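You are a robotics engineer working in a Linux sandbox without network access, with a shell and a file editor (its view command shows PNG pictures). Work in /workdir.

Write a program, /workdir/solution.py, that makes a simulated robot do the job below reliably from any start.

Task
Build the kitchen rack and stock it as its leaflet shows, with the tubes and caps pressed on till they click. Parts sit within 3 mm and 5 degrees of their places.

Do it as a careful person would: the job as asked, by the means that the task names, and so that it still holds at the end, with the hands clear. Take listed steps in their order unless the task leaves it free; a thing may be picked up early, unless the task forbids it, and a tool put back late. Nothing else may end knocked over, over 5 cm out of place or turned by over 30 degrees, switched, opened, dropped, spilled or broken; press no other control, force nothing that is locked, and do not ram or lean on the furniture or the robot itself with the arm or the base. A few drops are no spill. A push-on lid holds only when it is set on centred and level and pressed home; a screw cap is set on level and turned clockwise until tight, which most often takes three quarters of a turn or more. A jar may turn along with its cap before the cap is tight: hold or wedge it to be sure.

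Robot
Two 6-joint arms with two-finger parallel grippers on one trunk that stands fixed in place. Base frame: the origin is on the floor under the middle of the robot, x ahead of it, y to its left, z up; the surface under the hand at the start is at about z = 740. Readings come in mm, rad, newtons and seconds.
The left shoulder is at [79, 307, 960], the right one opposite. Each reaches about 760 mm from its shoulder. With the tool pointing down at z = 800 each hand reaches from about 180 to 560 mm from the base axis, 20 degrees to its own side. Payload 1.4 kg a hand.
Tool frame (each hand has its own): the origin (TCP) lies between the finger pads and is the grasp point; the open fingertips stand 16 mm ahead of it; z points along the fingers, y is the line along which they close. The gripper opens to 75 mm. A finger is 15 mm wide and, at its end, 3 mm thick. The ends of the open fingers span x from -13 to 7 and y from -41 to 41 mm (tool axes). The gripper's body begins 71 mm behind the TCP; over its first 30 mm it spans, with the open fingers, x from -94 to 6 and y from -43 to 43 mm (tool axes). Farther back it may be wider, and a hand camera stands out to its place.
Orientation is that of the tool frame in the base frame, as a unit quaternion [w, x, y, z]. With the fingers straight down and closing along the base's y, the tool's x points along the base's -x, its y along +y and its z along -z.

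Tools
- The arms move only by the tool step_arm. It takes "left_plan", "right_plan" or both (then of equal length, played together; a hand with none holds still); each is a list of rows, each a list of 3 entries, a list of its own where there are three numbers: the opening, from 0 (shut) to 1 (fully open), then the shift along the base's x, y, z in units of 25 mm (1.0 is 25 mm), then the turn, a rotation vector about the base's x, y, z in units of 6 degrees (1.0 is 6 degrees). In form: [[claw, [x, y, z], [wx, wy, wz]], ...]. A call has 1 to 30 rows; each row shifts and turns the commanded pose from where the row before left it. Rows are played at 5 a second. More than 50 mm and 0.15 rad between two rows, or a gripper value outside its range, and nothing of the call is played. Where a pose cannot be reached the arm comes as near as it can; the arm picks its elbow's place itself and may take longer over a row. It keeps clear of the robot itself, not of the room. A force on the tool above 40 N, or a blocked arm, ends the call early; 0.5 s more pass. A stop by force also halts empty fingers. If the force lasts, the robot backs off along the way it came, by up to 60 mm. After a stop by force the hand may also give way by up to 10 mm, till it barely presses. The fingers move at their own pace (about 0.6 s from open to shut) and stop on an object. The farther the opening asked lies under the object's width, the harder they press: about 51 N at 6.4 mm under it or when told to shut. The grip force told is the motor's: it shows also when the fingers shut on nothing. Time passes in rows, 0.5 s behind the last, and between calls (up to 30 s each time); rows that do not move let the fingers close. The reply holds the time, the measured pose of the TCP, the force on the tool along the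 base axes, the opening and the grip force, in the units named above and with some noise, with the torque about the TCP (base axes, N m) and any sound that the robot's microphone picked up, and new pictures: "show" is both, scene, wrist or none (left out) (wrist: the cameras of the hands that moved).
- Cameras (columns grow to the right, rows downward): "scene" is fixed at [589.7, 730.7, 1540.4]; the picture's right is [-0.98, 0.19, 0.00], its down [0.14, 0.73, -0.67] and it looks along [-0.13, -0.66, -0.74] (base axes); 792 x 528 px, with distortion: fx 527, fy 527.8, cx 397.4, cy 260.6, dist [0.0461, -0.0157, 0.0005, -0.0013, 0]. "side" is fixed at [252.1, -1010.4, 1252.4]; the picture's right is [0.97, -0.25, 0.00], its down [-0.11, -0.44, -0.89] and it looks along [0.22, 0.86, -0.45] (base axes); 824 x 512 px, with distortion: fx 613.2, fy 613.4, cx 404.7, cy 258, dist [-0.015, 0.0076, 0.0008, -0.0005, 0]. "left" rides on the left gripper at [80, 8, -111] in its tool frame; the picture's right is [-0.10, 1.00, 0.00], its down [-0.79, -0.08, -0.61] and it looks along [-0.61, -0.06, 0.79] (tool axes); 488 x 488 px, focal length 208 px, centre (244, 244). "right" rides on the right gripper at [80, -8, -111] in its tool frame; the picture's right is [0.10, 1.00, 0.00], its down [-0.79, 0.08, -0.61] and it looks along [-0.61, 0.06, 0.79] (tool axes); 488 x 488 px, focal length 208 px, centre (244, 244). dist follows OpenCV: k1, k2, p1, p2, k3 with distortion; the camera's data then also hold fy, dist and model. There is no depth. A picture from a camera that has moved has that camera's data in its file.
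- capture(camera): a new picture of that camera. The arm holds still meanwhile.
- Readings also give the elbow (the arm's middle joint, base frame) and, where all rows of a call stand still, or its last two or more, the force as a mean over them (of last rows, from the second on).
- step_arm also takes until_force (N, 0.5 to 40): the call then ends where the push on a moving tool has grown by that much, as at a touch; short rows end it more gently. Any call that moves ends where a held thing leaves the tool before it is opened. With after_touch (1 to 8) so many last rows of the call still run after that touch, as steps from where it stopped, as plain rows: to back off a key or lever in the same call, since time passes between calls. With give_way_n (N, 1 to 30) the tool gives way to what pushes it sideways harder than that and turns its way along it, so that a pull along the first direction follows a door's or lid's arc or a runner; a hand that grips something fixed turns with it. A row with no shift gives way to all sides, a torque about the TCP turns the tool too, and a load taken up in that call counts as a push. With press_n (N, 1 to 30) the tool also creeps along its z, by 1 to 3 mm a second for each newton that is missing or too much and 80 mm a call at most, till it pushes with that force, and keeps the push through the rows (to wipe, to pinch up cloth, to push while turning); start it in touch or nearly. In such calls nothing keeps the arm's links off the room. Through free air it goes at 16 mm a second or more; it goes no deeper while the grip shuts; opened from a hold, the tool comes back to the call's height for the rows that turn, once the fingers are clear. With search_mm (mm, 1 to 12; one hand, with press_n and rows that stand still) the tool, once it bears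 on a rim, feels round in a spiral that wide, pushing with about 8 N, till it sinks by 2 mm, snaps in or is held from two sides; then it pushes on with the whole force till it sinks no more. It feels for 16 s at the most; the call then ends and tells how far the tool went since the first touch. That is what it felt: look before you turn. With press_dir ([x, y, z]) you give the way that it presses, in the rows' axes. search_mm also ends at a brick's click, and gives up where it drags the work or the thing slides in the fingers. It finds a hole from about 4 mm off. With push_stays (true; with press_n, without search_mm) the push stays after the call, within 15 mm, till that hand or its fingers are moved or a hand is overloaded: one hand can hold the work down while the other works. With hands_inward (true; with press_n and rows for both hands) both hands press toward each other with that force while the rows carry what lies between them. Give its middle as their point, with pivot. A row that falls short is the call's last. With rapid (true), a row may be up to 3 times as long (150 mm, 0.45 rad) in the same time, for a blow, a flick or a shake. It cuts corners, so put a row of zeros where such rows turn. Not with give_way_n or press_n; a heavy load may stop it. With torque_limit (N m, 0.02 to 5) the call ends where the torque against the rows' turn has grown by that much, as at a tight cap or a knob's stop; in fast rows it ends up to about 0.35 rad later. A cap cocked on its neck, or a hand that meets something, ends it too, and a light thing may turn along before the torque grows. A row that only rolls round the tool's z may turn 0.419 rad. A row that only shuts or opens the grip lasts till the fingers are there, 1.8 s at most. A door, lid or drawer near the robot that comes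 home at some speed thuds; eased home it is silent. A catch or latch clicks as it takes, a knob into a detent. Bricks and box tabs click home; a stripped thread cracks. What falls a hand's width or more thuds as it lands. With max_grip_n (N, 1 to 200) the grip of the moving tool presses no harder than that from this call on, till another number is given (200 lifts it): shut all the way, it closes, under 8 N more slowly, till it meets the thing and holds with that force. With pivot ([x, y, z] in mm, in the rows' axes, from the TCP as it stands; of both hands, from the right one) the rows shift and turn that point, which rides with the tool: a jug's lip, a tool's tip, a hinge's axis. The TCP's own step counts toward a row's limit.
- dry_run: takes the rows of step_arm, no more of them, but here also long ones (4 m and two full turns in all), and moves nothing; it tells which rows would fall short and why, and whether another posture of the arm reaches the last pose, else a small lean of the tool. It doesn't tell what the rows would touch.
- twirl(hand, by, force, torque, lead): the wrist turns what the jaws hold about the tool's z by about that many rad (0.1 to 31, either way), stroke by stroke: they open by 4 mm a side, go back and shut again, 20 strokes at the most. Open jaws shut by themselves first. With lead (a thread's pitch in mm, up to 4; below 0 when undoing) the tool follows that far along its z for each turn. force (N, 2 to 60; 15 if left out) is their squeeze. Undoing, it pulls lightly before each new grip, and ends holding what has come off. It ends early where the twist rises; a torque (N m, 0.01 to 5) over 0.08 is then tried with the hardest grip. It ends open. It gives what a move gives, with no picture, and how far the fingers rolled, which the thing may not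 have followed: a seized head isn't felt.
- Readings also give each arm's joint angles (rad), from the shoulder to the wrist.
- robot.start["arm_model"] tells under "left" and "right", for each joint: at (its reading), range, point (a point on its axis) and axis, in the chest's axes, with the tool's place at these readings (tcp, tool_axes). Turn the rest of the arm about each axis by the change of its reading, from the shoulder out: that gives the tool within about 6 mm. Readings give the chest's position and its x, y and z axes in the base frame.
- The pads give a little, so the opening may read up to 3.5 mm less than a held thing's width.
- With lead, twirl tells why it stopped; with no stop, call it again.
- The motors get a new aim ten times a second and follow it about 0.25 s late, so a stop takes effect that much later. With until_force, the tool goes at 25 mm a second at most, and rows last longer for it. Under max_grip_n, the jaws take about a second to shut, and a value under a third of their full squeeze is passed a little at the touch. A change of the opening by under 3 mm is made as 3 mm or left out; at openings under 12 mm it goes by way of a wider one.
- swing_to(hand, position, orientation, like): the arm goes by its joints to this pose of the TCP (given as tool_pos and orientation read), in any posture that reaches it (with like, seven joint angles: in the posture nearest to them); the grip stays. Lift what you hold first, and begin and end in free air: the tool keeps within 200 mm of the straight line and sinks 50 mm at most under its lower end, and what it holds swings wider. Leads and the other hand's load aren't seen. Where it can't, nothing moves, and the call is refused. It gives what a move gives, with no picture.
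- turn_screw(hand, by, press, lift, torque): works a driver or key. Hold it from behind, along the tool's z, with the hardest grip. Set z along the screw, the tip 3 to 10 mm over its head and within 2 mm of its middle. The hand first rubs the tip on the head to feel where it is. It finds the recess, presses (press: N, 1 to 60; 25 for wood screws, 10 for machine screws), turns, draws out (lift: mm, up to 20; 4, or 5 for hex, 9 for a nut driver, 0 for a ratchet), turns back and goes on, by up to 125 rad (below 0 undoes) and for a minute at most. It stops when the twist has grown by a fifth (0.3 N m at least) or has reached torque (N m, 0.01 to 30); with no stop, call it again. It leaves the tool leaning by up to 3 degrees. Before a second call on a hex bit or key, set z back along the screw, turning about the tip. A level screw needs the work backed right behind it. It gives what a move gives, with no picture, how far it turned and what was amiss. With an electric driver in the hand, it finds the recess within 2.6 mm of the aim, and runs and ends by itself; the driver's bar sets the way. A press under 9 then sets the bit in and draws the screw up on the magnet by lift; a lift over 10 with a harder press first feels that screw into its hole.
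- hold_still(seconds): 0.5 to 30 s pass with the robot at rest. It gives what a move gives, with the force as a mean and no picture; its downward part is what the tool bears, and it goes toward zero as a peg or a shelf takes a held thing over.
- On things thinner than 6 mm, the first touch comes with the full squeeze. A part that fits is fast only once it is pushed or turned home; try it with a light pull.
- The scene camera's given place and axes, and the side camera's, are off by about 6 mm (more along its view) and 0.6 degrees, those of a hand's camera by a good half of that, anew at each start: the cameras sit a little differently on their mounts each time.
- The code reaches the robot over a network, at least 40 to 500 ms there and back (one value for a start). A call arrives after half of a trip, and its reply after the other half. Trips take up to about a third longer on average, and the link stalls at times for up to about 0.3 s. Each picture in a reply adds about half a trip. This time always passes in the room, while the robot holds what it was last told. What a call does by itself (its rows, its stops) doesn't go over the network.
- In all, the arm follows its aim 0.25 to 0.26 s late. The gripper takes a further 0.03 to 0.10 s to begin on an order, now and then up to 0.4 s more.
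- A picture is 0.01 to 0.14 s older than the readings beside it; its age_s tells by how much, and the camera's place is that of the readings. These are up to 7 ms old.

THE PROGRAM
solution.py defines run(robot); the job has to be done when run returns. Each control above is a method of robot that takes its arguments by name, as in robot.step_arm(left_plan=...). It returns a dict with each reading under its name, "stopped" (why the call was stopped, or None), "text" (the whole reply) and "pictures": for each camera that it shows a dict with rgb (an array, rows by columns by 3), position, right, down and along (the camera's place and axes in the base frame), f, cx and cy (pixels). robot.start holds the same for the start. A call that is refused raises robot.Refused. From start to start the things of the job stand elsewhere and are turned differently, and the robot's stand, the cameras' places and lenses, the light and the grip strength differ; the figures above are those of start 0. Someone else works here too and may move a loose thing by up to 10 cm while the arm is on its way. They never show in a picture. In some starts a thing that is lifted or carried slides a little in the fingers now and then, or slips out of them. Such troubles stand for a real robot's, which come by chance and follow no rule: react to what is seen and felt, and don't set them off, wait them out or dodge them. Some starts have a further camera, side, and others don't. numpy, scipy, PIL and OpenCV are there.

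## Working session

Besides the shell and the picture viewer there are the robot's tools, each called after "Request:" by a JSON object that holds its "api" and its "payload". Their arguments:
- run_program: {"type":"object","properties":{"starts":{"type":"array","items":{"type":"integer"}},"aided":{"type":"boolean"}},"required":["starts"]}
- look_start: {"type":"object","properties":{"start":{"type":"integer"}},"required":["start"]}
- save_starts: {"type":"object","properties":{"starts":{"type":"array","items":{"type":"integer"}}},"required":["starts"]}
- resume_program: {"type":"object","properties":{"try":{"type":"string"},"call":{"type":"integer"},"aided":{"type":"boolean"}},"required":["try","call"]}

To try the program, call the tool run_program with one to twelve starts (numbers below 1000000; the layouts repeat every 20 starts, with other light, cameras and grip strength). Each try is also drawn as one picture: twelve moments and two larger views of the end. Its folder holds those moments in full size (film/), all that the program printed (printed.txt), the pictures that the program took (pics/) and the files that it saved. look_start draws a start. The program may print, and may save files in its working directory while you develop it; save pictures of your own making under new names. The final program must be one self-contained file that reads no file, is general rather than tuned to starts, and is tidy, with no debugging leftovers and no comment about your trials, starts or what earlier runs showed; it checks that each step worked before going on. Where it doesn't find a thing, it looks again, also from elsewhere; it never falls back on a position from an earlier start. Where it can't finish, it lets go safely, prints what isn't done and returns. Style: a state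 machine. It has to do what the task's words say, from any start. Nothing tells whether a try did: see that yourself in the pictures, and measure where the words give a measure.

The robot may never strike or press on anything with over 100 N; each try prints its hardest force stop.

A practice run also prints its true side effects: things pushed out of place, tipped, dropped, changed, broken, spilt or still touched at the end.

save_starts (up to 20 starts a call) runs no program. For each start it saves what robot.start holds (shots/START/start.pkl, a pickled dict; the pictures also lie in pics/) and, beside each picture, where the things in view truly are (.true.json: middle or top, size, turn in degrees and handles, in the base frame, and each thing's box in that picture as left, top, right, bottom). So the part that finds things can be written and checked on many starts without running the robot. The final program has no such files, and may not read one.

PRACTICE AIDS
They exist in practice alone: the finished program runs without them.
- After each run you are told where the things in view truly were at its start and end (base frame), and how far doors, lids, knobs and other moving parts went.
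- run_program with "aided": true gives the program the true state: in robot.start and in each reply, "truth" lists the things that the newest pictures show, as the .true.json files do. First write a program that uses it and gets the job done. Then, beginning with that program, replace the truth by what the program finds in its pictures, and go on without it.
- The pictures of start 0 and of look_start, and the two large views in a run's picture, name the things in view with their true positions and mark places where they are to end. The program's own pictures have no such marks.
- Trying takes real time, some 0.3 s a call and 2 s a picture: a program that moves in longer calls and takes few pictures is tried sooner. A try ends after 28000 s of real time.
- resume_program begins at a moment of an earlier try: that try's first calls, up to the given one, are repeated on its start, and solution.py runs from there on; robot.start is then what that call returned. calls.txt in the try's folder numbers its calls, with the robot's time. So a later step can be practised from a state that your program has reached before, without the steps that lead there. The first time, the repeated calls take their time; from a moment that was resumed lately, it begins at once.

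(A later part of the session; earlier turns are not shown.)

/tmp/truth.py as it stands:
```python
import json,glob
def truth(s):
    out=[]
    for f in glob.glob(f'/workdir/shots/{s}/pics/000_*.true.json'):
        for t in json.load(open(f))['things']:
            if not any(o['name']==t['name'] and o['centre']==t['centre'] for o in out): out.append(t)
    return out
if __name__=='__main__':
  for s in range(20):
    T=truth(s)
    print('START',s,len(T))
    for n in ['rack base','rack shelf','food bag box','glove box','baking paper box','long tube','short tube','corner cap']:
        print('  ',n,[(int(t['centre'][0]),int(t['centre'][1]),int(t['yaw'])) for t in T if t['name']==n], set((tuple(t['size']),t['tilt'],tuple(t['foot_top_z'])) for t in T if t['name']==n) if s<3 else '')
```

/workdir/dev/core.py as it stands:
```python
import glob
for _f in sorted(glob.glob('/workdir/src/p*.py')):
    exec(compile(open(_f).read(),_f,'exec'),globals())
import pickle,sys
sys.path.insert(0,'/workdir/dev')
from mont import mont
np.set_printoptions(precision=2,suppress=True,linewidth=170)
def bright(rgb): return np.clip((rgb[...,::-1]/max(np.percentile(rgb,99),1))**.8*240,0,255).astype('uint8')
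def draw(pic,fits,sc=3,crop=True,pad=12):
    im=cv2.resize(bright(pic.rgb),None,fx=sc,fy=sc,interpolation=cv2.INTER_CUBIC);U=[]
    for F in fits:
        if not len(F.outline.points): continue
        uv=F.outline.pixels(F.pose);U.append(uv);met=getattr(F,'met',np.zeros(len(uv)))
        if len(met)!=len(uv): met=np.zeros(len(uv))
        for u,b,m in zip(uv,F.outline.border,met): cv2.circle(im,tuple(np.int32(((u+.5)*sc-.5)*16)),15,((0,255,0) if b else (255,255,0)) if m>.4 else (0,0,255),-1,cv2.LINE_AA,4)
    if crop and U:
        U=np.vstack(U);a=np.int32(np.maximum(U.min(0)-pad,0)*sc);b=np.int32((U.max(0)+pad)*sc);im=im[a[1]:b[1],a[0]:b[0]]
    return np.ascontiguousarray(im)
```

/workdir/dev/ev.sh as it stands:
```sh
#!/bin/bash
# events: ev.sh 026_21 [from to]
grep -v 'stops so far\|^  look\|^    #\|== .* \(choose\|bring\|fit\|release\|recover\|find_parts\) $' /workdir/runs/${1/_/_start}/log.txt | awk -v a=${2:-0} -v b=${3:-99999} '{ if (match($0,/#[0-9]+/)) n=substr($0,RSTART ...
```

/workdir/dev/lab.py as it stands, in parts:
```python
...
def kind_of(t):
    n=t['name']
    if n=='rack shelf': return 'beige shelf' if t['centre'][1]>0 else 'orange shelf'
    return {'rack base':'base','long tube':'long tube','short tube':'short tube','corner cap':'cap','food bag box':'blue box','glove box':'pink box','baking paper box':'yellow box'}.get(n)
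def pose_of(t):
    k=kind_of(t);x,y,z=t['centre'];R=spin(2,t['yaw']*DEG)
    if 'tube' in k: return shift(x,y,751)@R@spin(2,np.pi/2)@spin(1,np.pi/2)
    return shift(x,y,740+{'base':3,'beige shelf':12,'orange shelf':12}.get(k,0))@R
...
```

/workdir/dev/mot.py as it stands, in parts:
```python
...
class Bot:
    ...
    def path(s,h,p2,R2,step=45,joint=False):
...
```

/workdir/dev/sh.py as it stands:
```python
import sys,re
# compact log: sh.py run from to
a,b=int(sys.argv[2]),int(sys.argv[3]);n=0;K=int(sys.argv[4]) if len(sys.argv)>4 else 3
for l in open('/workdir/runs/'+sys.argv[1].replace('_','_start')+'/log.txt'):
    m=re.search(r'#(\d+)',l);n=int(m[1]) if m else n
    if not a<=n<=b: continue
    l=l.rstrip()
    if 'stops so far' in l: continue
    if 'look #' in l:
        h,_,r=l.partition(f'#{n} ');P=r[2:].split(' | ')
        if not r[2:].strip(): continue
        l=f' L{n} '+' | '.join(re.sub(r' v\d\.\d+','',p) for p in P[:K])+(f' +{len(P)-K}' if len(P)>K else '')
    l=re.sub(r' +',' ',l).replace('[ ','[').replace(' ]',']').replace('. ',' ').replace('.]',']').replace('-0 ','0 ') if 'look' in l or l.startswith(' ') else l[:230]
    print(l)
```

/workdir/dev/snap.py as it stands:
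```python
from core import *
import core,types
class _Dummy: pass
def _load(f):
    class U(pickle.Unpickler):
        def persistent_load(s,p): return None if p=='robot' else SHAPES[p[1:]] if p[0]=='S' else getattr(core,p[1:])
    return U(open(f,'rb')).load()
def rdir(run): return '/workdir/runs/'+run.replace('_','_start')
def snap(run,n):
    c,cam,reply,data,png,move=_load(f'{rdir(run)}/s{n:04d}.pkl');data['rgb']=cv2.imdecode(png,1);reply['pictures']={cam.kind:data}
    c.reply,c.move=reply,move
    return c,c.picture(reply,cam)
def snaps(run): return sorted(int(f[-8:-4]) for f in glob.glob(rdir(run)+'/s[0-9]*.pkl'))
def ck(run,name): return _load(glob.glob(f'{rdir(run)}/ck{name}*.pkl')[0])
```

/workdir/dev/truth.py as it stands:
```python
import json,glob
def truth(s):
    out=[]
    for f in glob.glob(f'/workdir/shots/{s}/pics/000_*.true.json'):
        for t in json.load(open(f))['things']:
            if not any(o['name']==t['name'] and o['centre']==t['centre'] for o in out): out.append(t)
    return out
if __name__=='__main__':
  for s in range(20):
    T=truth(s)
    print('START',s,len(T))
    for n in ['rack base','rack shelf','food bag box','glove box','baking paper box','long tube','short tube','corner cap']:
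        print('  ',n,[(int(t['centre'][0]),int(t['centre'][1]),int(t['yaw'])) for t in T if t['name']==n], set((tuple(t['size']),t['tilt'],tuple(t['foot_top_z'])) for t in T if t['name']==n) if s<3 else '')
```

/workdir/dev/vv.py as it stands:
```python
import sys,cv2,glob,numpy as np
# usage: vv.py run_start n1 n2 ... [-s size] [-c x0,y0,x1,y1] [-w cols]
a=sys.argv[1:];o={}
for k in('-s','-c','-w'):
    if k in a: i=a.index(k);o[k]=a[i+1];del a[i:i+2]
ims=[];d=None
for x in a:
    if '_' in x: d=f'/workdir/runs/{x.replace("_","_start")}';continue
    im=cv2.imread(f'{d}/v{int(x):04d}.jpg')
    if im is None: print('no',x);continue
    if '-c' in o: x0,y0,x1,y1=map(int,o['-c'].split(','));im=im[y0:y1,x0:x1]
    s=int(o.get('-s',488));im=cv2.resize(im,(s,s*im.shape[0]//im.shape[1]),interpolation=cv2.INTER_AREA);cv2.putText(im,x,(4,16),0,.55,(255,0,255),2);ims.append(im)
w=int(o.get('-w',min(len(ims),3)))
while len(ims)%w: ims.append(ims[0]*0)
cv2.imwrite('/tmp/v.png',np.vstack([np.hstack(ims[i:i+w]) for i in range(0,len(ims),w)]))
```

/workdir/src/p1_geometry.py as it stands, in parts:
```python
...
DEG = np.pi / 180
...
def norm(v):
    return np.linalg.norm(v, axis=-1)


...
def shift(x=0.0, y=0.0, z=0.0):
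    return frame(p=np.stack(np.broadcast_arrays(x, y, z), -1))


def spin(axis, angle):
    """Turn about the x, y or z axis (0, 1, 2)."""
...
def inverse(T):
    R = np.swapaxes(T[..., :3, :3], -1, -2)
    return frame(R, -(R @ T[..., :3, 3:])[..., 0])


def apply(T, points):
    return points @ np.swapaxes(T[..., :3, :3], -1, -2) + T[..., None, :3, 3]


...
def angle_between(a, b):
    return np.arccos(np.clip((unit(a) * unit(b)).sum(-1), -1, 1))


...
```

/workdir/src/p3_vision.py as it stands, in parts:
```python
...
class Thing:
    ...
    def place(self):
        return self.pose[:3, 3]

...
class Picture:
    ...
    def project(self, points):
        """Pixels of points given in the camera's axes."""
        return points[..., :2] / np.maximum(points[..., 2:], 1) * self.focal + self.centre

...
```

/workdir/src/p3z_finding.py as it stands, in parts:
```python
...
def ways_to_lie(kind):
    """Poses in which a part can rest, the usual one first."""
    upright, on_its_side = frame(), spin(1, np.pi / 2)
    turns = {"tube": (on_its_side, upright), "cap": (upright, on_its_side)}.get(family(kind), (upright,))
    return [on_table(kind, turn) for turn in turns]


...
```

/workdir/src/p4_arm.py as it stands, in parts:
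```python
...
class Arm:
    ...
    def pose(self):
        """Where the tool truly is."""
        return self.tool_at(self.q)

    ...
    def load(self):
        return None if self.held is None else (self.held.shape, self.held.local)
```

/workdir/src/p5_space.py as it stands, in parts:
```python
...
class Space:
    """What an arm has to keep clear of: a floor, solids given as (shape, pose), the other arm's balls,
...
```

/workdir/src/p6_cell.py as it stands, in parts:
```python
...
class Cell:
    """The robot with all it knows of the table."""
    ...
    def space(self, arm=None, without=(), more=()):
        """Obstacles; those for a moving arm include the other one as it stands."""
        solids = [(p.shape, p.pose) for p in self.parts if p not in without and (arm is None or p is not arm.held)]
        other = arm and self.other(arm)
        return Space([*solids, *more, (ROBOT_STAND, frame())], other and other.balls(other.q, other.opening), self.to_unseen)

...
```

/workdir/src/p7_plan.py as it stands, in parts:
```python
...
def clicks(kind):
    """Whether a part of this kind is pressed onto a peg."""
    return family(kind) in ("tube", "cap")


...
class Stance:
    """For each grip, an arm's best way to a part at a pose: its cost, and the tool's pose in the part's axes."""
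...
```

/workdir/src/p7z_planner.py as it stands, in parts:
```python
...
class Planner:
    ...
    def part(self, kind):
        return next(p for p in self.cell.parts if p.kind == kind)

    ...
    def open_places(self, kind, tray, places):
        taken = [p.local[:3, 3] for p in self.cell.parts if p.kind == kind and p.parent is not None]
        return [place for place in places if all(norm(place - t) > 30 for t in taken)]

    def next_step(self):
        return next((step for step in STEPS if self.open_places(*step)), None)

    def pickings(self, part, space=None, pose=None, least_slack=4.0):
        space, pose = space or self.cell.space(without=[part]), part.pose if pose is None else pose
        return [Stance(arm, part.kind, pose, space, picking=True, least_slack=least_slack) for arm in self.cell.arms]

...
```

```bash
cd /workdir; dev/ev.sh 026_28 0 9999 42; echo; dev/ev.sh 026_23 0 9999 24 | cut -c1-130 | tail -9
```

```text
#0 look_around 
#20 cap right cost 3 from [360 51 740] to [296 -208 740] table grip 3 open 42/42 sl 45 99
#38 base right cost 0 from [524 -9 743] to [370 10 743] table grip 20 open 20/20 sl 50 44
#53 short tube right cost 8 from [305 127 750] to [416 -448 750] table grip 12 open 40/40 sl 16 166
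#73 short tube right cost 3 from [366 -107 751] to [272 -520 750] table grip 9 open 40/40 sl 117 186
#92 tow yellow box left [674 123 740] way [-80 1 -0] z [0, -0, -0]
#101 yellow box right cost 18 from [589 124 740] to [272 -664 740] table grip 23 open 75/75 sl 13 123
#122 long tube left cost -3 from [519 459 750] to [468 -45 803] base grip 0 open 40/40 sl 58 77
 !! #149 stopped in row 4 (left hand): the arm was blocked; the commanded pose is now the measured one 
#163 long tube left cost -4 from [494 307 751] to [463 70 803] base grip 14 open 40/40 sl 184 46
#190 long tube left cost -2 from [625 375 750] to [271 -50 803] base grip 15 open 40/40 sl 89 93
#227 beige shelf left cost 12 from [772 311 752] to [608 344 752] table grip 61 open 20/20 sl 29 95
 !! #228 stopped in row 19 (left hand): the held thing left the tool; the commanded pose is now the measured one 
take: the left arm was stopped on its way
#230 beige shelf left cost 14 from [772 311 752] to [608 344 752] table grip 52 open 20/20 sl 30 92
#248 long tube left cost -1 from [280 217 750] to [266 62 803] base grip 8 open 40/40 sl 176 44
bring: the rack is not where it stood
#277 long tube left cost 3 from [278 213 751] to [266 63 803] base grip 7 open 40/40 sl 180 54
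fit: the long tube does not go home
#422 long tube left cost 5 from [275 210 751] to [274 52 803] base grip 4 open 40/40 sl 162 81
bring: the rack is not where it stood
#451 long tube left cost 10 from [277 204 751] to [274 53 803] base grip 0 open 55/40 sl 177 98
bring: the rack is not where it stood
#484 long tube left cost 10 from [276 205 751] to [274 53 803] base grip 3 open 40/40 sl 161 68
bring: the rack is not where it stood
#515 long tube left cost 13 from [277 204 751] to [274 53 803] base grip 1 open 40/40 sl 168 101
bring: the rack is not where it stood
#549 long tube left cost 17 from [284 198 751] to [274 53 803] base grip 5 open 40/40 sl 177 81
bring: the rack is not where it stood
#579 long tube left cost 20 from [290 195 751] to [274 53 803] base grip 2 open 40/40 sl 159 89
bring: the rack is not where it stood
#613 long tube right cost 23 from [288 197 751] to [274 53 803] base grip 15 open 75/40 sl 19 53
bring: the rack is not where it stood
#644 long tube right cost 21 from [288 198 751] to [274 53 803] base grip 15 open 40/40 sl 19 53
fit: the long tube does not go home
#750 blue box left cost 7 from [461 179 740] to [320 392 740] table grip 6 open 75/75 sl 79 175
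#767 long tube right cost 26 from [287 198 751] to [260 28 803] base grip 5 open 68/40 sl 31 78
 !! #779 stopped in row 5 (right hand): the held thing left the tool; the commanded pose is now the measured one 
take: the right hand met something
#788 long tube left cost 20 from [272 196 750] to [260 28 803] base grip 3 open 40/40 sl 103 71
fit: the long tube does not go home
 !! #905 stopped in row 25 (left hand): the held thing left the tool; the commanded pose is now the measured one 

#347 short tube right cost 2 from [464 -0 751] to [284 -228 896] beige shelf grip 12 open 55/40 sl 46 50
#375 short tube right cost 4 from [369 22 751] to [398 -227 897] beige shelf grip 5 open 40/40 sl 5 99
choose: no way to bring a short tube
choose: no way to bring a short tube
choose: no way to bring a short tube
choose: no way to bring a short tube
choose: no way to bring a short tube
choose: no way to bring a short tube
choose: no way to bring a short tube
```

```bash
cd /workdir; python3 dev/sh.py 026_28 140 163 1 | cut -c1-170 | head -26; echo; python3 dev/sh.py 026_28 205 230 2 | cut -c1-210 | head -28
```

```text
 #140 t305.8 miss [0.7 -1.3 11.3] [-0.4 -0.7 0.1] lead [1.8 0.3 -6.3] F[-2.7 2 7.4] w21.1 g53.1
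 #141 t307.1 miss [2.3 -1.6 3.7] [-0.4 -0.7 0.1] lead [-1.2 1.3 -8.7] F[-4.2 3.3 5.5] w21.1 g53.2
 #143 t308.9 miss [-1.3 1.8 -5.6] [0.5 0.3 0.1] lead [-34.1 29.1 -53] F[-3.9 2 19.6] w21.1 g52.8
 #145 t310.7 miss [-3.7 3.2 -8.5] [0.9 0.8 -0.1] lead [-44.7 39.1 -64.6] F[-2.3 1.6 20.8] w21.1 g53.6
 #147 t312.5 miss [-5.7 4.2 -13.4] [1.3 1.4 -0.2] lead [-56 50.5 -72.7] F[1.9 -1.5 20.5] w21.1 g52.9
 !! #149 t314.4 stopped in row 4 (left hand): the arm was blocked; the commanded pose is now the measured one
 #149 t314.4 miss [-0.3 -0.1 -3] [-0.2 -0.4 -0.1] lead [0 0 0] F[-1 0.9 24.6] w21.1 g53.4
 #150 t316.0 miss [3.6 -3.2 -1.1] [-0.7 -1 -0] lead [-2.6 2.8 -4] F[-7.3 6.2 10.8] w21.1 g52.9
 #151 t317.5 miss [-6 5.6 2.1] [1.9 1.9 0.1] lead [3.4 -2.6 10.9] F[1.9 -1.3 -4.5] w21.1 g53.1
 #152 t319.2 miss [-5.9 5.9 7.4] [2 2 0.1] lead [8.8 -8.4 21.1] F[2.6 -2 -5.4] w21.1 g52.9
 #153 t320.4 miss [-1.8 3.1 13.6] [0.9 1 0.2] lead [10.3 -11 25.1] F[0.4 -0.6 -5.8] w21.1 g53.3
 #154 t321.6 miss [0.7 0.2 18.1] [0 0 0.1] lead [10 -10.9 25.1] F[1.3 -2.1 -5.1] w21.1 g53.0
 #155 t322.7 miss [0.6 0.1 18.1] [-0.1 0.1 -0.1] lead [10 -10.8 25] F[1.4 -1.4 -4.8] w21.1 g53.4
 L155 long tub q0.84 s1.1 [0 0 0][-0.1 0.6 0] T[-2 8 -1]t174/1 +2
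 #156 t324.2 miss [2 -2.3 15.3] [-0.8 -0.6 -0.1] lead [9.1 -8.3 19.3] F[1 0 1.2] w21.1 g52.8
 #157 t325.5 miss [1.6 -1.6 6.2] [-0.8 -0.7 -0.1] lead [7.5 -7 14.6] F[-0.1 -0.1 3] w21.1 g53.4
 !! #159 t327.3 snap
 #159 t327.3 miss [-3.6 0.1 -5.7] [0.3 0.6 -0.2] lead [-22.7 22.3 -33.8] F[-4 4 18.9] w21.1 g52.8
 #160 t328.9 miss [-1 -2.2 0.9] [-0.3 -0.3 -0.1] lead [9.8 -5.8 18.4] F[0.6 0.1 -4.8] w21.1 g53.4
== #160 t328.9 release
 #161 t330.5 miss [-0.9 -2 1.3] [-0.3 -0.3 -0.1] lead [9.7 -6 18] F[2.4 -1.6 -3.7] w40.1 g0.1
 L163 base q0.96 s2.1 [-4.1 -1.3 0.3][-0.3 0.3 1.1] T[-3 7 -2]y1t0/0 +1
== #163 t333.4 choose
== #163 t333.4 take long tube left cost -4.6 from [494.7 307.6 751. ] to [463.3  70.3 803.5] base grip 14 at [0. 0. 0.] open 40.0/40.0 z [0.56, -0.32, -0.77] -> z [0.61, 

 L209 long tub q0.85 s0.3 [0 0 0.1][0 0 -0] T[0 7 -1]t0/180 | base q0.93 s0.7 [-0.1 0.1 -0][0.1 -0.1 -0.1] T[0 8 -2]y0t0/0 +1
 L215 long tub q0.87 s0.3 [0 0 0.1][0 0 -0] T[1 7 -1]t0/180 | base q0.94 s1.1 [-0.7 0.1 -0.2][0.2 0 -0.1] T[0 8 -2]y0t0/0 +1
== #215 t423.6 fit
 #216 t425.0 miss [-0.3 -0.4 11.5] [0 -0.1 -0.1] lead [-0.4 0.1 -7.7] F[1.5 2.4 7.8] w20.9 g53.0
 #217 t426.4 miss [-1.5 -0.8 1.7] [-0.4 0.4 -0.1] lead [0.3 0.5 -7.9] F[1.5 2.6 6.7] w20.9 g53.1
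 #219 t428.3 miss [-2.3 0.1 -1.2] [-0.1 0.5 -0.2] lead [6.3 15.8 -34.1] F[0.2 1.7 14.2] w20.9 g52.7
 #221 t430.1 miss [-2.3 0.4 -2.6] [0.1 0.5 -0.2] lead [8.7 21.6 -41.4] F[1.5 1.6 21.1] w20.9 g53.1
 !! #223 t431.9 snap
 #223 t431.9 miss [-3.9 1.8 -4.6] [0.3 0.7 -0.2] lead [12 26.2 -47.6] F[1.9 1.8 24.3] w20.9 g53.1
 #224 t433.5 miss [-2.2 -1.1 0.1] [-0.5 0.8 -0.1] lead [0.4 0.7 -6.9] F[0.2 1.7 2.8] w20.9 g52.8
== #224 t433.5 release
 #225 t435.1 miss [-1.1 -1.6 -0.3] [-0.5 0.5 -0.1] lead [-0.6 1.2 -5.8] F[-2.5 2 1.6] w39.9 g0.2
 L227 base q0.85 s1.3 [-2.3 -0.8 -0.2][0 0.1 -0.2] T[0 7 -2]y0t0/0 | long tub q0.84 s1.1 [0.3 0.3 0.5][0 0.1 0] T[-1 9 0]t180/0 +1
== #227 t437.9 choose
== #227 t437.9 take beige shelf left cost 12.8 from [772.7 311.8 752. ] to [608. 344. 752.] table grip 61 at [-25.   73.8  13. ] open 20.0/20.0 z [0.82, -0.0, -0.57] -> z [0.71, -0.41, -0.57] x [-0.49, 0.29, -0
 !! #228 t444.9 stopped in row 19 (left hand): the held thing left the tool; the commanded pose is now the measured one
take: the left arm was stopped on its way
== #228 t444.9 recover
== #230 t447.2 find_parts
== #230 t447.2 choose
== #230 t447.2 take beige shelf left cost 14.8 from [772.7 311.8 752. ] to [608. 344. 752.] table grip 52 at [-50.   73.8  13. ] open 20.0/20.0 z [0.74, -0.0, -0.67] -> z [0.64, -0.38, -0.67] x [-0.58, 0.34, -0
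```

```bash
cd /workdir/dev; ls ../runs/026_start23/ck*choose* | tail -32 | head -3; cat > /tmp/a.py <<'P'
import sys; sys.path.insert(0,'/workdir/dev')
from snap import *
job,st,n=ck('026_23','0476_choose');P=job.plan;c=job.cell
print([(p.kind,p.place.round().tolist()) for p in P.stock])
for p in P.stock:
    if p.kind=='short tube':
        for k in P.pickings(p): print(k.arm.name,k.cost.round())
kind,tray,places=P.next_step();T=P.part(tray)
for pl in P.open_places(kind,tray,places):
    for a in c.arms: print((T.pose@shift(*pl))[:3,3],Stance(a,kind,T.pose@shift(*pl),c.space(),pressing=True).cost.round())
P
OMP_NUM_THREADS=1 python3 /tmp/a.py; cd ..; dev/ev.sh 026_23 0 350 24 | cut -c1-110|head -8; echo; dev/ev.sh 026_31 0 9999 60 | cut -c1-130 | grep -v 'tube.*\(base\|shelf\)' | head -30
```

```text
../runs/026_start23/ck0344_choose.pkl
../runs/026_start23/ck0347_choose.pkl
../runs/026_start23/ck0375_choose.pkl
#0 look_around 
#20 cap right cost 3 from [412 -187 739] to [296 -520 740] table grip 3 open 42/42 sl 153 145
#35 base right cost 0 from [615 77 742] to [340 -140 743] table grip 50 open 20/20 sl 23 68
#51 long tube left cost 8 from [575 493 750] to [344 488 750] table grip 13 open 55/40 sl 37 123
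#69 long tube left cost 4 from [459 369 751] to [440 416 750] table grip 12 open 40/40 sl 154 157
#88 long tube left cost -4 from [409 282 751] to [401 -41 803] base grip 14 open 40/40 sl 90 87
#120 long tube left cost -3 from [340 484 750] to [397 -235 803] base grip 0 open 40/40 sl 37 41
#169 long tube left cost -2 from [427 143 750] to [283 -37 803] base grip 15 open 40/40 sl 108 45

#0 look_around 
#21 cap left cost 5 from [355 -51 740] to [272 152 740] table grip 3 open 42/42 sl 46 96
#41 short tube right cost 4 from [315 -121 750] to [392 -472 750] table grip 6 open 40/40 sl 63 57
#62 base right cost 0 from [542 104 743] to [340 -140 743] table grip 40 open 20/20 sl 45 79
#77 short tube right cost 1 from [478 -220 750] to [512 -376 750] table grip 12 open 40/40 sl 127 99
#94 long tube left cost 18 from [567 541 750] to [320 344 750] table grip 7 open 31/40 sl 6 146
#111 tow yellow box left [675 66 739] way [-66 22 -0] z [0, -0, -0]
#119 tow yellow box left [609 84 739] way [-39 3 -0] z [0, -0, -0]
fit: the long tube does not go home
#329 blue box left cost -3 from [477 398 740] to [337 -139 747] base grip 15 open 75/75 sl 184 39
#355 beige shelf left cost -2 from [734 472 752] to [338 -139 846] base grip 61 open 20/20 sl 46 87
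#501 pink box right cost 2 from [582 -191 739] to [338 -138 852] beige shelf grip 15 open 75/75 sl 15 148
take: things have moved around the pink box
#511 pink box right cost 6 from [585 -191 739] to [338 -137 852] beige shelf grip 16 open 75/75 sl 13 156
take: things have moved around the pink box
#522 pink box right cost 15 from [585 -191 739] to [464 -448 740] table grip 19 open 75/75 sl 12 132
take: things have moved around the pink box
 !! #528 stopped in row 5 (right hand): the force on the tool passed its limit at 40 N (the readings are from after the stop); the
#540 pink box right cost 13 from [583 -191 740] to [464 -448 740] table grip 18 open 75/75 sl 15 149
take: things have moved around the pink box
 !! #545 stopped in row 5 (right hand): the force on the tool passed its limit at 40 N (the readings are from after the stop); the
#578 pink box right cost 15 from [584 -190 739] to [416 -448 740] table grip 3 open 75/75 sl 11 59
take: things have moved around the pink box
 !! #585 stopped in row 5 (right hand): the force on the tool passed its limit at 40 N (the readings are from after the stop); the
#637 pink box right cost 22 from [586 -190 739] to [464 -448 740] table grip 14 open 75/75 sl 7 182
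take: things have moved around the pink box
 !! #642 stopped in row 4 (right hand): the force on the tool passed its limit at 40 N (the readings are from after the stop); the
#716 orange shelf right cost 3 from [756 -234 752] to [440 -496 752] table grip 66 open 20/20 sl 34 98
#736 tow pink box right [604 -190 740] way [-39 -3 -0] z [0, 0, -0]
#744 pink box right cost 2 from [564 -195 740] to [340 -136 852] beige shelf grip 15 open 75/75 sl 24 149Traceback (most recent call last):
  File "/tmp/a.py", line 3, in <module>
    job,st,n=ck('026_23','0476_choose');P=job.plan;c=job.cell
             ~~^^^^^^^^^^^^^^^^^^^^^^^^
  File "/workdir/dev/snap.py", line 14, in ck
    def ck(run,name): return _load(glob.glob(f'{rdir(run)}/ck{name}*.pkl')[0])
                                   ~~~~~~~~~~~~~~~~~~~~~~~~~~~~~~~~~~~~~~~^^^
IndexError: list index out of range
```

```bash
cd /workdir/dev; sed -i "s/'0476_choose'/'0411_choose'/" /tmp/a.py; N=$(ls ../runs/026_start23/ck*choose* | tail -3 | head -1 | sed 's/.*ck//; s/.pkl//'); sed -i "s/0411_choose/$N/" /tmp/a.py; OMP_NUM_THREADS=1 python3 /tmp/a.py; cd ..; python3 dev/sh.py 026_31 501 529 2 | cut -c1-200 | head -14; python3 dev/sh.py 026_31 744 752 2 | cut -c1-200 | head -6; python3 dev/vv.py 026_31 504 526 747 -s 420
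```

```text
[('cap', [331.0, 314.0, 740.0]), ('cap', [468.0, 220.0, 740.0]), ('cap', [496.0, 277.0, 740.0]), ('yellow box', [766.0, -38.0, 740.0]), ('cap', [295.0, -518.0, 740.0]), ('orange shelf', [567.0, -232.0, 752.0]), ('pink box', [367.0, -409.0, 740.0]), ('short tube', [776.0, -290.0, 751.0])]
left [inf inf inf inf inf inf inf inf inf inf inf inf inf inf inf inf inf]
right [inf inf inf inf inf inf inf inf inf inf inf inf inf inf inf inf inf]
[285.75 -33.49 896.29] [ 1.  0.  0.  0.  0.  0.  0.  0.  0. inf  4.  4.  5.  0.  0.  0.  0.]
[285.75 -33.49 896.29] [ 1.  0.  0. inf inf  1. inf inf inf inf inf inf inf inf  0.  0.  0.]
 L501 beige sh q0.77 s1.1 [0.2 0 0.8][0.1 -0.3 0.3] T[15 4 -2]y1t0/1 | short tu q0.59 s1.4 [-0.3 -0.2 -0.1][-0.1 0.1 0] T[11 3 -2]t180/1 +1
== #501 t792.9 choose
== #501 t792.9 take pink box right cost 2.1 from [ 582.2 -191.7  739.9] to [ 338.2 -138.7  852.2] beige shelf grip 15 at [ 0.  0. 22.] open 75.0/75.0 z [0.01, 0.57, -0.82] -> z [0.0, 0.57, -0.82] x [-
take: things have moved around the pink box
 L503 base NO q0.53 s2.8 [5.1 -3.3 -0.1][-0.2 -0.1 -0.7] T[15 5 -2]y1t0/0 | base q0.69 s2.4 f0.36 [-8.1 21.2 1.8][0.2 0 -0.7] T[36 12 -2]y2t0/0 +5
== #503 t798.4 recover
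== #506 t802.5 find_parts
 L511 base NO q0.49 s3.8
== #511 t817.1 choose
== #511 t817.1 take pink box right cost 6.7 from [ 585.3 -191.3  739.8] to [ 338.7 -137.6  852.4] beige shelf grip 16 at [-20.   0.  22.] open 75.0/75.0 z [0.01, 0.57, -0.82] -> z [0.0, 0.57, -0.82] x
take: things have moved around the pink box
 L514 base NO q0.55 s2.7 [5.4 -3.3 -0][-0.3 0 -0.9] T[15 4 -2]y1t0/0 | base q0.72 s2.5 f0.36 [4.3 21.8 1.7][0.1 -0.3 -1.8] T[36 0 -2]y3t0/0 +5
== #514 t828.2 recover
== #517 t832.4 find_parts
 #744 t1437.3 lead [-1.1 -2.4 -1.3] F[4.1 -0.1 -2.9] w0.0 g40.8
 L744 pink box q0.73 s3.2 f0.21 [-8.1 9.9 -0.2][-0.7 0 10] T[10 10 0]y2t0/0
== #744 t1437.3 choose
== #744 t1437.3 take pink box right cost 2.4 from [ 564.7 -195.7  740. ] to [ 340.  -136.3  852.9] beige shelf grip 15 at [ 0.  0. 22.] open 75.0/75.0 z [-0.01, 0.57, -0.82] -> z [-0.0, 0.57, -0.82] x
take: things have moved around the pink box
 L747 base NO q0.48 s1.2 [-0.5 1 0.2][0 0.2 0] T[14 3 -3]y1t0/0 | base NO q0.60 s3.2 f0.16 [-13.3 23.7 2.5][0.2 -0.3 -0.6] T[14 3 -3]y1t0/0 +4
no 504
no 526[ WARN:0@0.011] global loadsave.cpp:275 findDecoder imread_('/workdir/runs/026_start31/v0504.jpg'): can't open/read file: check file path/integrity
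[ WARN:0@0.011] global loadsave.cpp:275 findDecoder imread_('/workdir/runs/026_start31/v0526.jpg'): can't open/read file: check file path/integrity
```

```bash
cd /workdir; grep 'look #\(503\|747\|514\) ' runs/026_start31/log.txt | tr '|' '\n' | grep pink | cut -c1-120; cd dev; cat > /tmp/a.py <<'P'
import sys; sys.path.insert(0,'/workdir/dev')
from snap import *
for n in snaps('026_23')[:20]:
    c,pic=snap('026_23',n)
    t=[p for p in c.parts if norm(p.place[:2]-(776,-290))<40]
    if t: print(n,t[0].sightings,round(t[0].longness,1),pic.project(apply(inverse(pic.camera.pose),t[0].place[None])).round(),end='; ')
P
OMP_NUM_THREADS=1 python3 /tmp/a.py; python3 vv.py 026_31 503 747 026_23 16 -s 440
```

```text
 pink box q0.72 s2.1 f0.46 v0.88 [ 1.  -2.9 -0.5][ 0.1 -0.5 -0.4] T[10  9  0]y1t0/0 
 pink box q0.72 s0.4 f0.36 v1.00 [ 0.9 -0.1  0.1][ 0.1 -0.   0.1] T[9 9 0]y1t0/0
 pink box NO q0.61 s1.0 [1.5 2.  0.3][ 0.1 -0.2  0.4] T[10 10  0]y2t0/0 
 pink box NO q0.61 s0.8 f0.11 v1.00 [1.5 2.  0.3][ 0.1 -0.2  0.4] T[10 10  0]y2t0/0
16 1 -1.0 [[177. 186.]]; 18 2 -2.0 [[145. 270.]]; 20 2 -2.0 [[ 276. -289.]]; 22 2 -2.0 [[223. 312.]]; 24 2 -2.0 [[226. 322.]]; 28 2 -2.0 [[226. 313.]]; 30 2 -2.0 [[387. 321.]]; 35 2 -2.0 [[384. 321.]]; 37 2 -2.0 [[-45718. -21693.]]; 39 2 -2.0 [[-47068. -16703.]]; 43 2 -2.0 [[-46325. -19870.]]; 45 2 -2.0 [[-102502.  -23820.]]; 51 2 -2.0 [[-100001.  -26561.]]; 
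```

View /tmp/v.png

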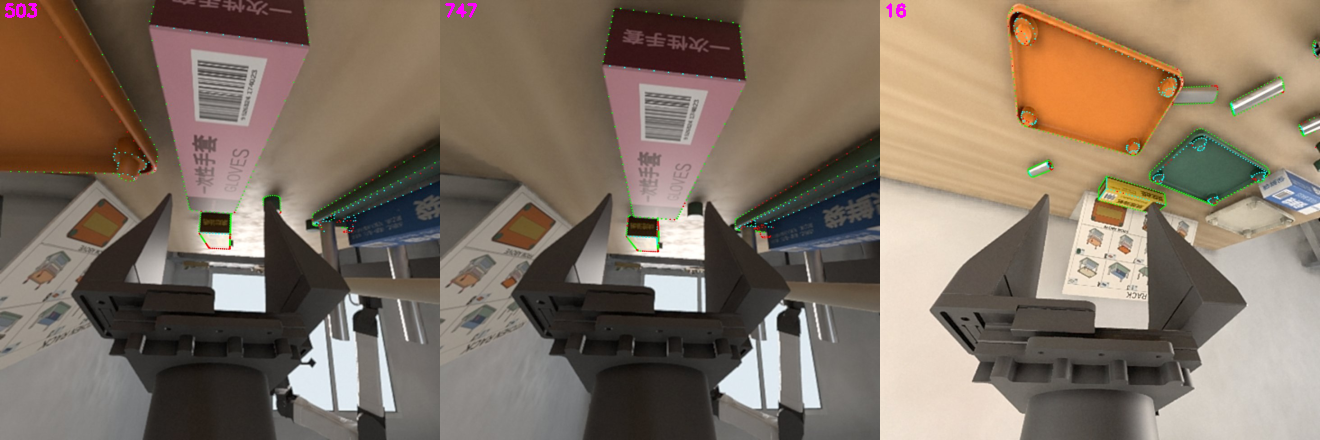

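```bash
cd /workdir/dev; cat > reach2.py <<'P'
from lab import *
class R: start=pickle.load(open(f'/workdir/shots/0/start.pkl','rb'))
c=Cell(R);L=c.arms[0]
for kind in ('short tube','long tube','cap','blue box','beige shelf'):
    o=[]
    for a in (0,15,30,45,60,75,90):
        best=0
        for r in range(480,860,10):
            P=shift(60+r,300)@spin(2,a*DEG)@ways_to_lie(kind)[0]
            if np.isfinite(Stance(L,kind,P,Space([]),picking=True).cost).any(): best=r
        o.append(best)
        if kind=='cap': break
    print(kind,o)
if len(sys.argv)>1:
  D=[]
  for s in range(20):
    for t in truth(s):
        k=kind_of(t)
        if k and clicks(k):
            P=pose_of(t);v=min((P[:3,3]-(60,y,751) for y in (300,-300)),key=norm);a=angle_between(v,P[:3,2])/DEG
            D.append((round(norm(v)),s,k[:2],round(min(a,180-a))))
  print(sorted(D)[::-1][:14])
P
OMP_NUM_THREADS=1 python3 reach2.py 1; cat > /tmp/a.py <<'P'
import sys; sys.path.insert(0,'/workdir/dev')
from snap import *
job,st,n=ck('026_23','0375_choose');P=job.plan;c=job.cell
p=[p for p in P.stock if p.place[0]>700 and 'tube' in p.kind][0];print(p.pose[:3,2])
P
OMP_NUM_THREADS=1 python3 /tmp/a.py
```

```text
short tube [680, 680, 680, 680, 680, 660, 640]
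long tube [680, 680, 680, 680, 680, 660, 640]
cap [700]
blue box [740, 730, 710, 670, 610, 550, 520]
beige shelf [750, 770, 770, 750, 750, 730, 700]
[(693, 5, 'ca', 89), (690, 14, 'ca', 89), (686, 13, 'ca', 89), (656, 13, 'ca', 89), (644, 0, 'lo', 15), (643, 16, 'lo', 83), (641, 2, 'ca', 89), (617, 2, 'ca', 89), (616, 12, 'ca', 89), (614, 10, 'ca', 89), (601, 13, 'sh', 89), (599, 6, 'sh', 11), (597, 6, 'sh', 52), (592, 7, 'ca', 89)]
[-0.78  0.63 -0.  ]
```

```bash
cd /workdir; for n in 598 605 609 634 644; do grep "look #$n " runs/026_start21/log.txt | tr '|' '\n' | grep 'orange' | cut -c1-110; done;  grep -h 'look #' runs/026_start2[13]/log.txt runs/024_start2/log.txt | tr '|' '\n' | grep -v ' f0\.' | awk '{k=$1; for(i=1;i<=NF;i++) if ($i ~ /^q0/) q=$i; if (k=="look") k=$4; n[k]++; if ($0 ~ / NO /) b[k]++} END {for (k in n) print k,n[k],b[k]}' | head -12; python3 dev/sh.py 026_21 430 440 3 | cut -c1-230 | head -12
```

```text
 orange s q0.76 s1.4 [ 0.2 -0.2  0.1][ 0.2 -0.1  0.2] T[ 9 -4 -3]y-1t0/0 
 orange s NO q0.62 s7.2 [1.8 1.5 4.3][-1.3 -0.3  0.2] T[ 6 -4 14]y-2t0/0 
 orange s NO q0.31 s2.5 [0.2 0.9 1.8][-0.3 -0.2  0.3] T[ 8 -4 16]y-2t0/0 
 orange s q0.62 s4.6 [-0.5  2.7  3. ][-1.1 -0.2 -0.1] T[ 8 -2 14]y-0t1/0 
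 orange s q0.56 s3.2 [0.  0.7 0.2][-0.2 -0.7  0.1] T[ 4 -5 13]y-3t2/0 
orange 499 455
 532 
cap 444 197
base 140 18
beige 258 8
yellow 5 3
pink 22 1
long 211 36
short 200 11
blue 21 1
fingers 6 
 L434 pink box q0.83 s0.5 [0.2 0 -0.1][0 0 -0] T[10 -4 -1]y-1t0/1 | beige sh q0.72 s2.4 [-0.9 0.4 0.9][0.2 -0.2 0.1] T[9 -4 -2]y-1t0/0 | short tu q0.68 s1.5 [0.4 -0.5 -0.3][0 0.1 -0] T[11 -3 -1]t0/179 +1
== #434 t875.4 fit
 #435 t878.0 miss [0 -1.6 1.6] [-0.2 0 -0.1] lead [2.1 1.1 -4.2] F[2.5 3.6 0.1] w54.8 g11.7
== #435 t878.0 release
 #436 t879.7 miss [1.1 0.1 3.7] [0.1 -0.2 -0.1] lead [1.4 -0.4 -5.8] F[-1.6 -2.8 -0.5] w74.8 g0.0
release: the pink box is off its place
 L438 beige sh q0.77 s1.9 [-0.2 0.2 0.5][0.3 -0.3 0.1] T[9 -4 -2]y-1t0/0 | short tu q0.67 s1.8 [-0.2 -0.2 1][-0.1 0.2 -0] T[9 -7 -3]t180/180 | short tu q0.76 s1.4 [0.3 0 -0.7][0.1 0 0] T[7 -6 -3]t180/0 +3
== #438 t882.9 recover
== #440 t886.0 find_parts
== #440 t886.0 choose
== #440 t886.0 take pink box left cost 0.8 from [370.2  80.8 851.8] to [371.1  82.6 851.8] beige shelf grip 9 at [ 0.  0. 22.] open 75.0/75.0 z [0.21, -0.0, -0.98] -> z [0.21, -0.0, -0.98] x [-0.98, 0.01, -0.21] slack 98 99
```

```bash
cd /workdir; ls; wc -l src/*; cat build.sh; cat src/p6_cell.py
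```

```text
build.sh
dev
pics
runs
shots
solution.py
src
start0
   163 src/p1_geometry.py
   241 src/p2_shapes.py
   322 src/p3_vision.py
   127 src/p3z_finding.py
    95 src/p4_arm.py
    97 src/p5_space.py
   156 src/p6_cell.py
   201 src/p6z_scout.py
   137 src/p7_plan.py
   237 src/p7z_planner.py
   201 src/p8_skills.py
   115 src/p9_job.py
  2092 total
#!/bin/bash
cd /workdir; python3 - "$@" <<'P'
import glob,sys
s='\n\n\n'.join(open(f).read().strip('\n') for f in sorted(glob.glob('src/p*.py')))+'\n'
if 'dev' in sys.argv: s+=open('dev/trace.py').read()
compile(s,'s','exec');open('solution.py','w').write(s);print(len(s.split('\n')),'lines')
P
# ---------------------------------------------------------------- moving and looking

class Trouble(Exception):
    """A step did not go as planned; the state machine looks again and retries."""


def least_quality(kind):
    """Tubes mirror the table, so that some of their edges never show."""
    return 0.45 if family(kind) == "tube" else 0.5


def rows_of(arm, commands, hold=0):
    """Commanded poses as rows of steps that are short enough, followed by rows that stand still."""
    poses = [arm.command]
    for pose in commands:
        way = twist_of(inverse(poses[-1]) @ pose)
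        poses += list(blend(poses[-1], pose, int(max(norm(way[:3]) / 48, norm(way[3:]) / 0.145)) + 1))
    poses += poses[-1:] * hold
    return [[arm.claw, ((b - a)[:3, 3] / 25).tolist(), (twist_of(b @ inverse(a))[3:] / (6 * DEG)).tolist()]
            for a, b in zip(poses, poses[1:])]


class Cell:
    """The robot with all it knows of the table."""

    def __init__(self, robot):
        self.robot, self.belief = robot, Belief()
        self.arms = [Arm(self.belief, name, robot.start) for name in ("left", "right")]
        self.parts, self.table_colours, self.sounds = [], {}, []
        self.to_unseen = None

    def other(self, arm):
        return self.arms[arm is self.arms[0]]

    def space(self, arm=None, without=(), more=()):
        """Obstacles; those for a moving arm include the other one as it stands."""
        solids = [(p.shape, p.pose) for p in self.parts if p not in without and (arm is None or p is not arm.held)]
        other = arm and self.other(arm)
        return Space([*solids, *more, (ROBOT_STAND, frame())], other and other.balls(other.q, other.opening), self.to_unseen)

    def play(self, arm, commands=(), claw=None, hold=0, show="none", **options):
        """Sends commanded poses to an arm, and takes in the readings."""
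        arm.claw = arm.claw if claw is None else float(np.clip(claw / FULL_OPENING, 0, 1))
        rows = rows_of(arm, commands, hold)
        for first in range(0, len(rows), 30):
            last = first + 30 >= len(rows)
            reply = self.robot.step_arm(**{arm.name + "_plan": rows[first:first + 30]}, show=show if last else "none", **options)
            for each in self.arms:
                each.read(reply)
            self.sounds.append(str(reply.get("heard", "")))
            if reply["stopped"] or f"{arm.name} hand out of reach" in reply["text"]:
                arm.command = arm.reading
                return reply
        arm.command = [arm.command, *commands][-1]
        return reply

    def reaches(self, arm, commands):
        return "fall short" not in self.robot.dry_run(**{arm.name + "_plan": rows_of(arm, commands)})["text"]

    def glide(self, arm, pose, step=15.0, **options):
        """A straight move; the command keeps the lead that it has on the soft joints."""
        goal = arm.reading_for(pose)
        goal = frame(goal[:3, :3] @ arm.reading[:3, :3].T @ arm.command[:3, :3], (goal - arm.reading + arm.command)[:3, 3])
        way = twist_of(inverse(arm.command) @ goal)
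        n = int(max(norm(way[:3]), 200 * norm(way[3:])) / step) + 1
        ends = np.r_[8 * np.arange(1, n), 8 * n - np.array([3, 1, 0] if n > 1 else [0])] - 1
        return self.play(arm, blend(arm.command, goal, 8 * n)[ends], **options)

    def settle(self, arm, pose, tolerance=1.0, tries=4):
        """Small corrections in free air, until the hand is at the pose."""
        for _ in range(tries):
            miss = twist_of(inverse(arm.pose) @ pose)
            if np.hypot(norm(miss[:3]), 50 * norm(miss[3:])) < tolerance:
                break
            self.glide(arm, pose, hold=1)

    def travel(self, arm, pose, claw=None):
        """A long move by a free way."""
        if claw is not None:
            arm.claw = claw / FULL_OPENING
        routes = (find_route(arm, arm.joints(pose)[0], self.space(arm), room) for room in (30, 20, 12, 6))
        route = next((route for route in routes if route is not None), None)
        if route is None:
            raise Trouble(f"no free way for the {arm.name} arm")
        path = np.vstack([joint_path(a, b, 2)[1:] for a, b in zip(route, route[1:])])
        tools = link_frames(arm.side, np.vstack([arm.q, path]))[-1]
        turn = norm(np.diff(tools[:, :3, :3], axis=0).reshape(-1, 9)) / 2 ** 0.5
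        way = np.cumsum(np.maximum(norm(np.diff(tools[:, :3, 3], axis=0)), turn * 340))
        top, stops = 38.0 if arm.held is None else 28.0, [way[-1]]
        while stops[-1] > 0:
            stops.append(stops[-1] - min(top, 4 + 0.7 * (way[-1] - stops[-1]), 10 + 0.5 * stops[-1]))
        rows = np.unique(np.minimum(np.searchsorted(way, stops[:-1]), len(path) - 1))
        arm.command = arm.reading
        if self.play(arm, tools[1:][rows])["stopped"] or norm((arm.pose - pose)[:3, 3]) > 40:
            raise Trouble(f"the {arm.name} arm was stopped on its way")

    def picture(self, reply, camera):
        picture = Picture(reply["pictures"][camera.kind], camera, self.table_colours.get(camera.kind))
        self.table_colours[camera.kind] = picture.table_colour
        return picture

    def screens(self, thing):
        """Whatever may hide the thing."""
        others = [p for p in self.parts if norm(p.place - thing.place) < 420] + [arm.fingers for arm in self.arms]
        return [(p.shape, p.pose) for p in others if p is not thing]

    def fit(self, picture, thing, slip=None, axes=np.eye(4)):
        """Fits a thing to a picture; where that goes badly and a slip of this size explains it, the slip is taken as real."""
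        fit = Fit(picture, thing, self.screens(thing))
        least = least_quality(thing.kind)
        if slip is not None and fit.count > 0 and (fit.quality < least + 0.15 or fit.surprise > 3.5):
            before = self.belief.P[thing.at, thing.at].copy()
            thing.loosen(slip, axes)
            other = Fit(picture, thing, self.screens(thing))
            if other.count > 12 and other.quality > least + 0.1 and other.quality > fit.quality + 0.12 - 0.03 * fit.surprise:
                fit = other
            else:
                self.belief.P[thing.at, thing.at] = before
        fit.good = fit.quality > least and fit.surprise < 6
        return fit

    def measure(self, picture, thing, slip=None, axes=np.eye(4)):
        """Takes in a thing's fit to a picture if it is good."""
        fit = self.fit(picture, thing, slip, axes)
        if fit.good:
            fit.accept()
        return fit.good

    def look(self, arm, hold=2):
        return self.picture(self.play(arm, hold=hold, show="wrist"), arm.camera)

    def idle(self, arm):
        """Whether the arm is parked."""
        return norm(arm.pose[:3, 3] - arm.berth[:3, 3]) < 40

    def park(self, arm):
        """Takes an arm up and out of the other's way."""
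        if not self.idle(arm):
            self.travel(arm, arm.berth)

    def view(self, arm, target, distance, toward):
        """Takes a picture of a place from well above the table, looking as nearly along the given way as the arm can."""
        azimuth, tilt, roll = np.mgrid[0:360:30, 0:61:10, 0:360:30].reshape(3, -1) * DEG
        sight = frame(p=target) @ aimed(azimuth, tilt) @ spin(2, roll)
        tools = sight @ shift(z=-distance) @ spin(0, -22 * DEG) @ inverse(arm.camera.local)
        q, slack = arm.joints(tools)
        cost = angle_between(sight[:, :3, 2], toward) / DEG + joint_distance(q, arm.q) / 40 + 12 * np.abs(q[:, 5])
        order = [i for i in np.argsort(cost) if slack[i] > 15 and tools[i, 2, 3] > TABLE_Z + 120][:150]
        if order:
            self.park(self.other(arm))
            places, radii = arm.balls(q[order], FULL_OPENING, arm.load)
            free = (self.space(arm).gaps(places, radii) > 25).all(1) & (places[..., 2] - radii > TABLE_Z + 95).all(1)
            if free.any():
                self.travel(arm, tools[order[free.argmax()]], FULL_OPENING if arm.held is None else None)
                return self.look(arm)
        raise Trouble(f"the {arm.name} arm can't look there")
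```

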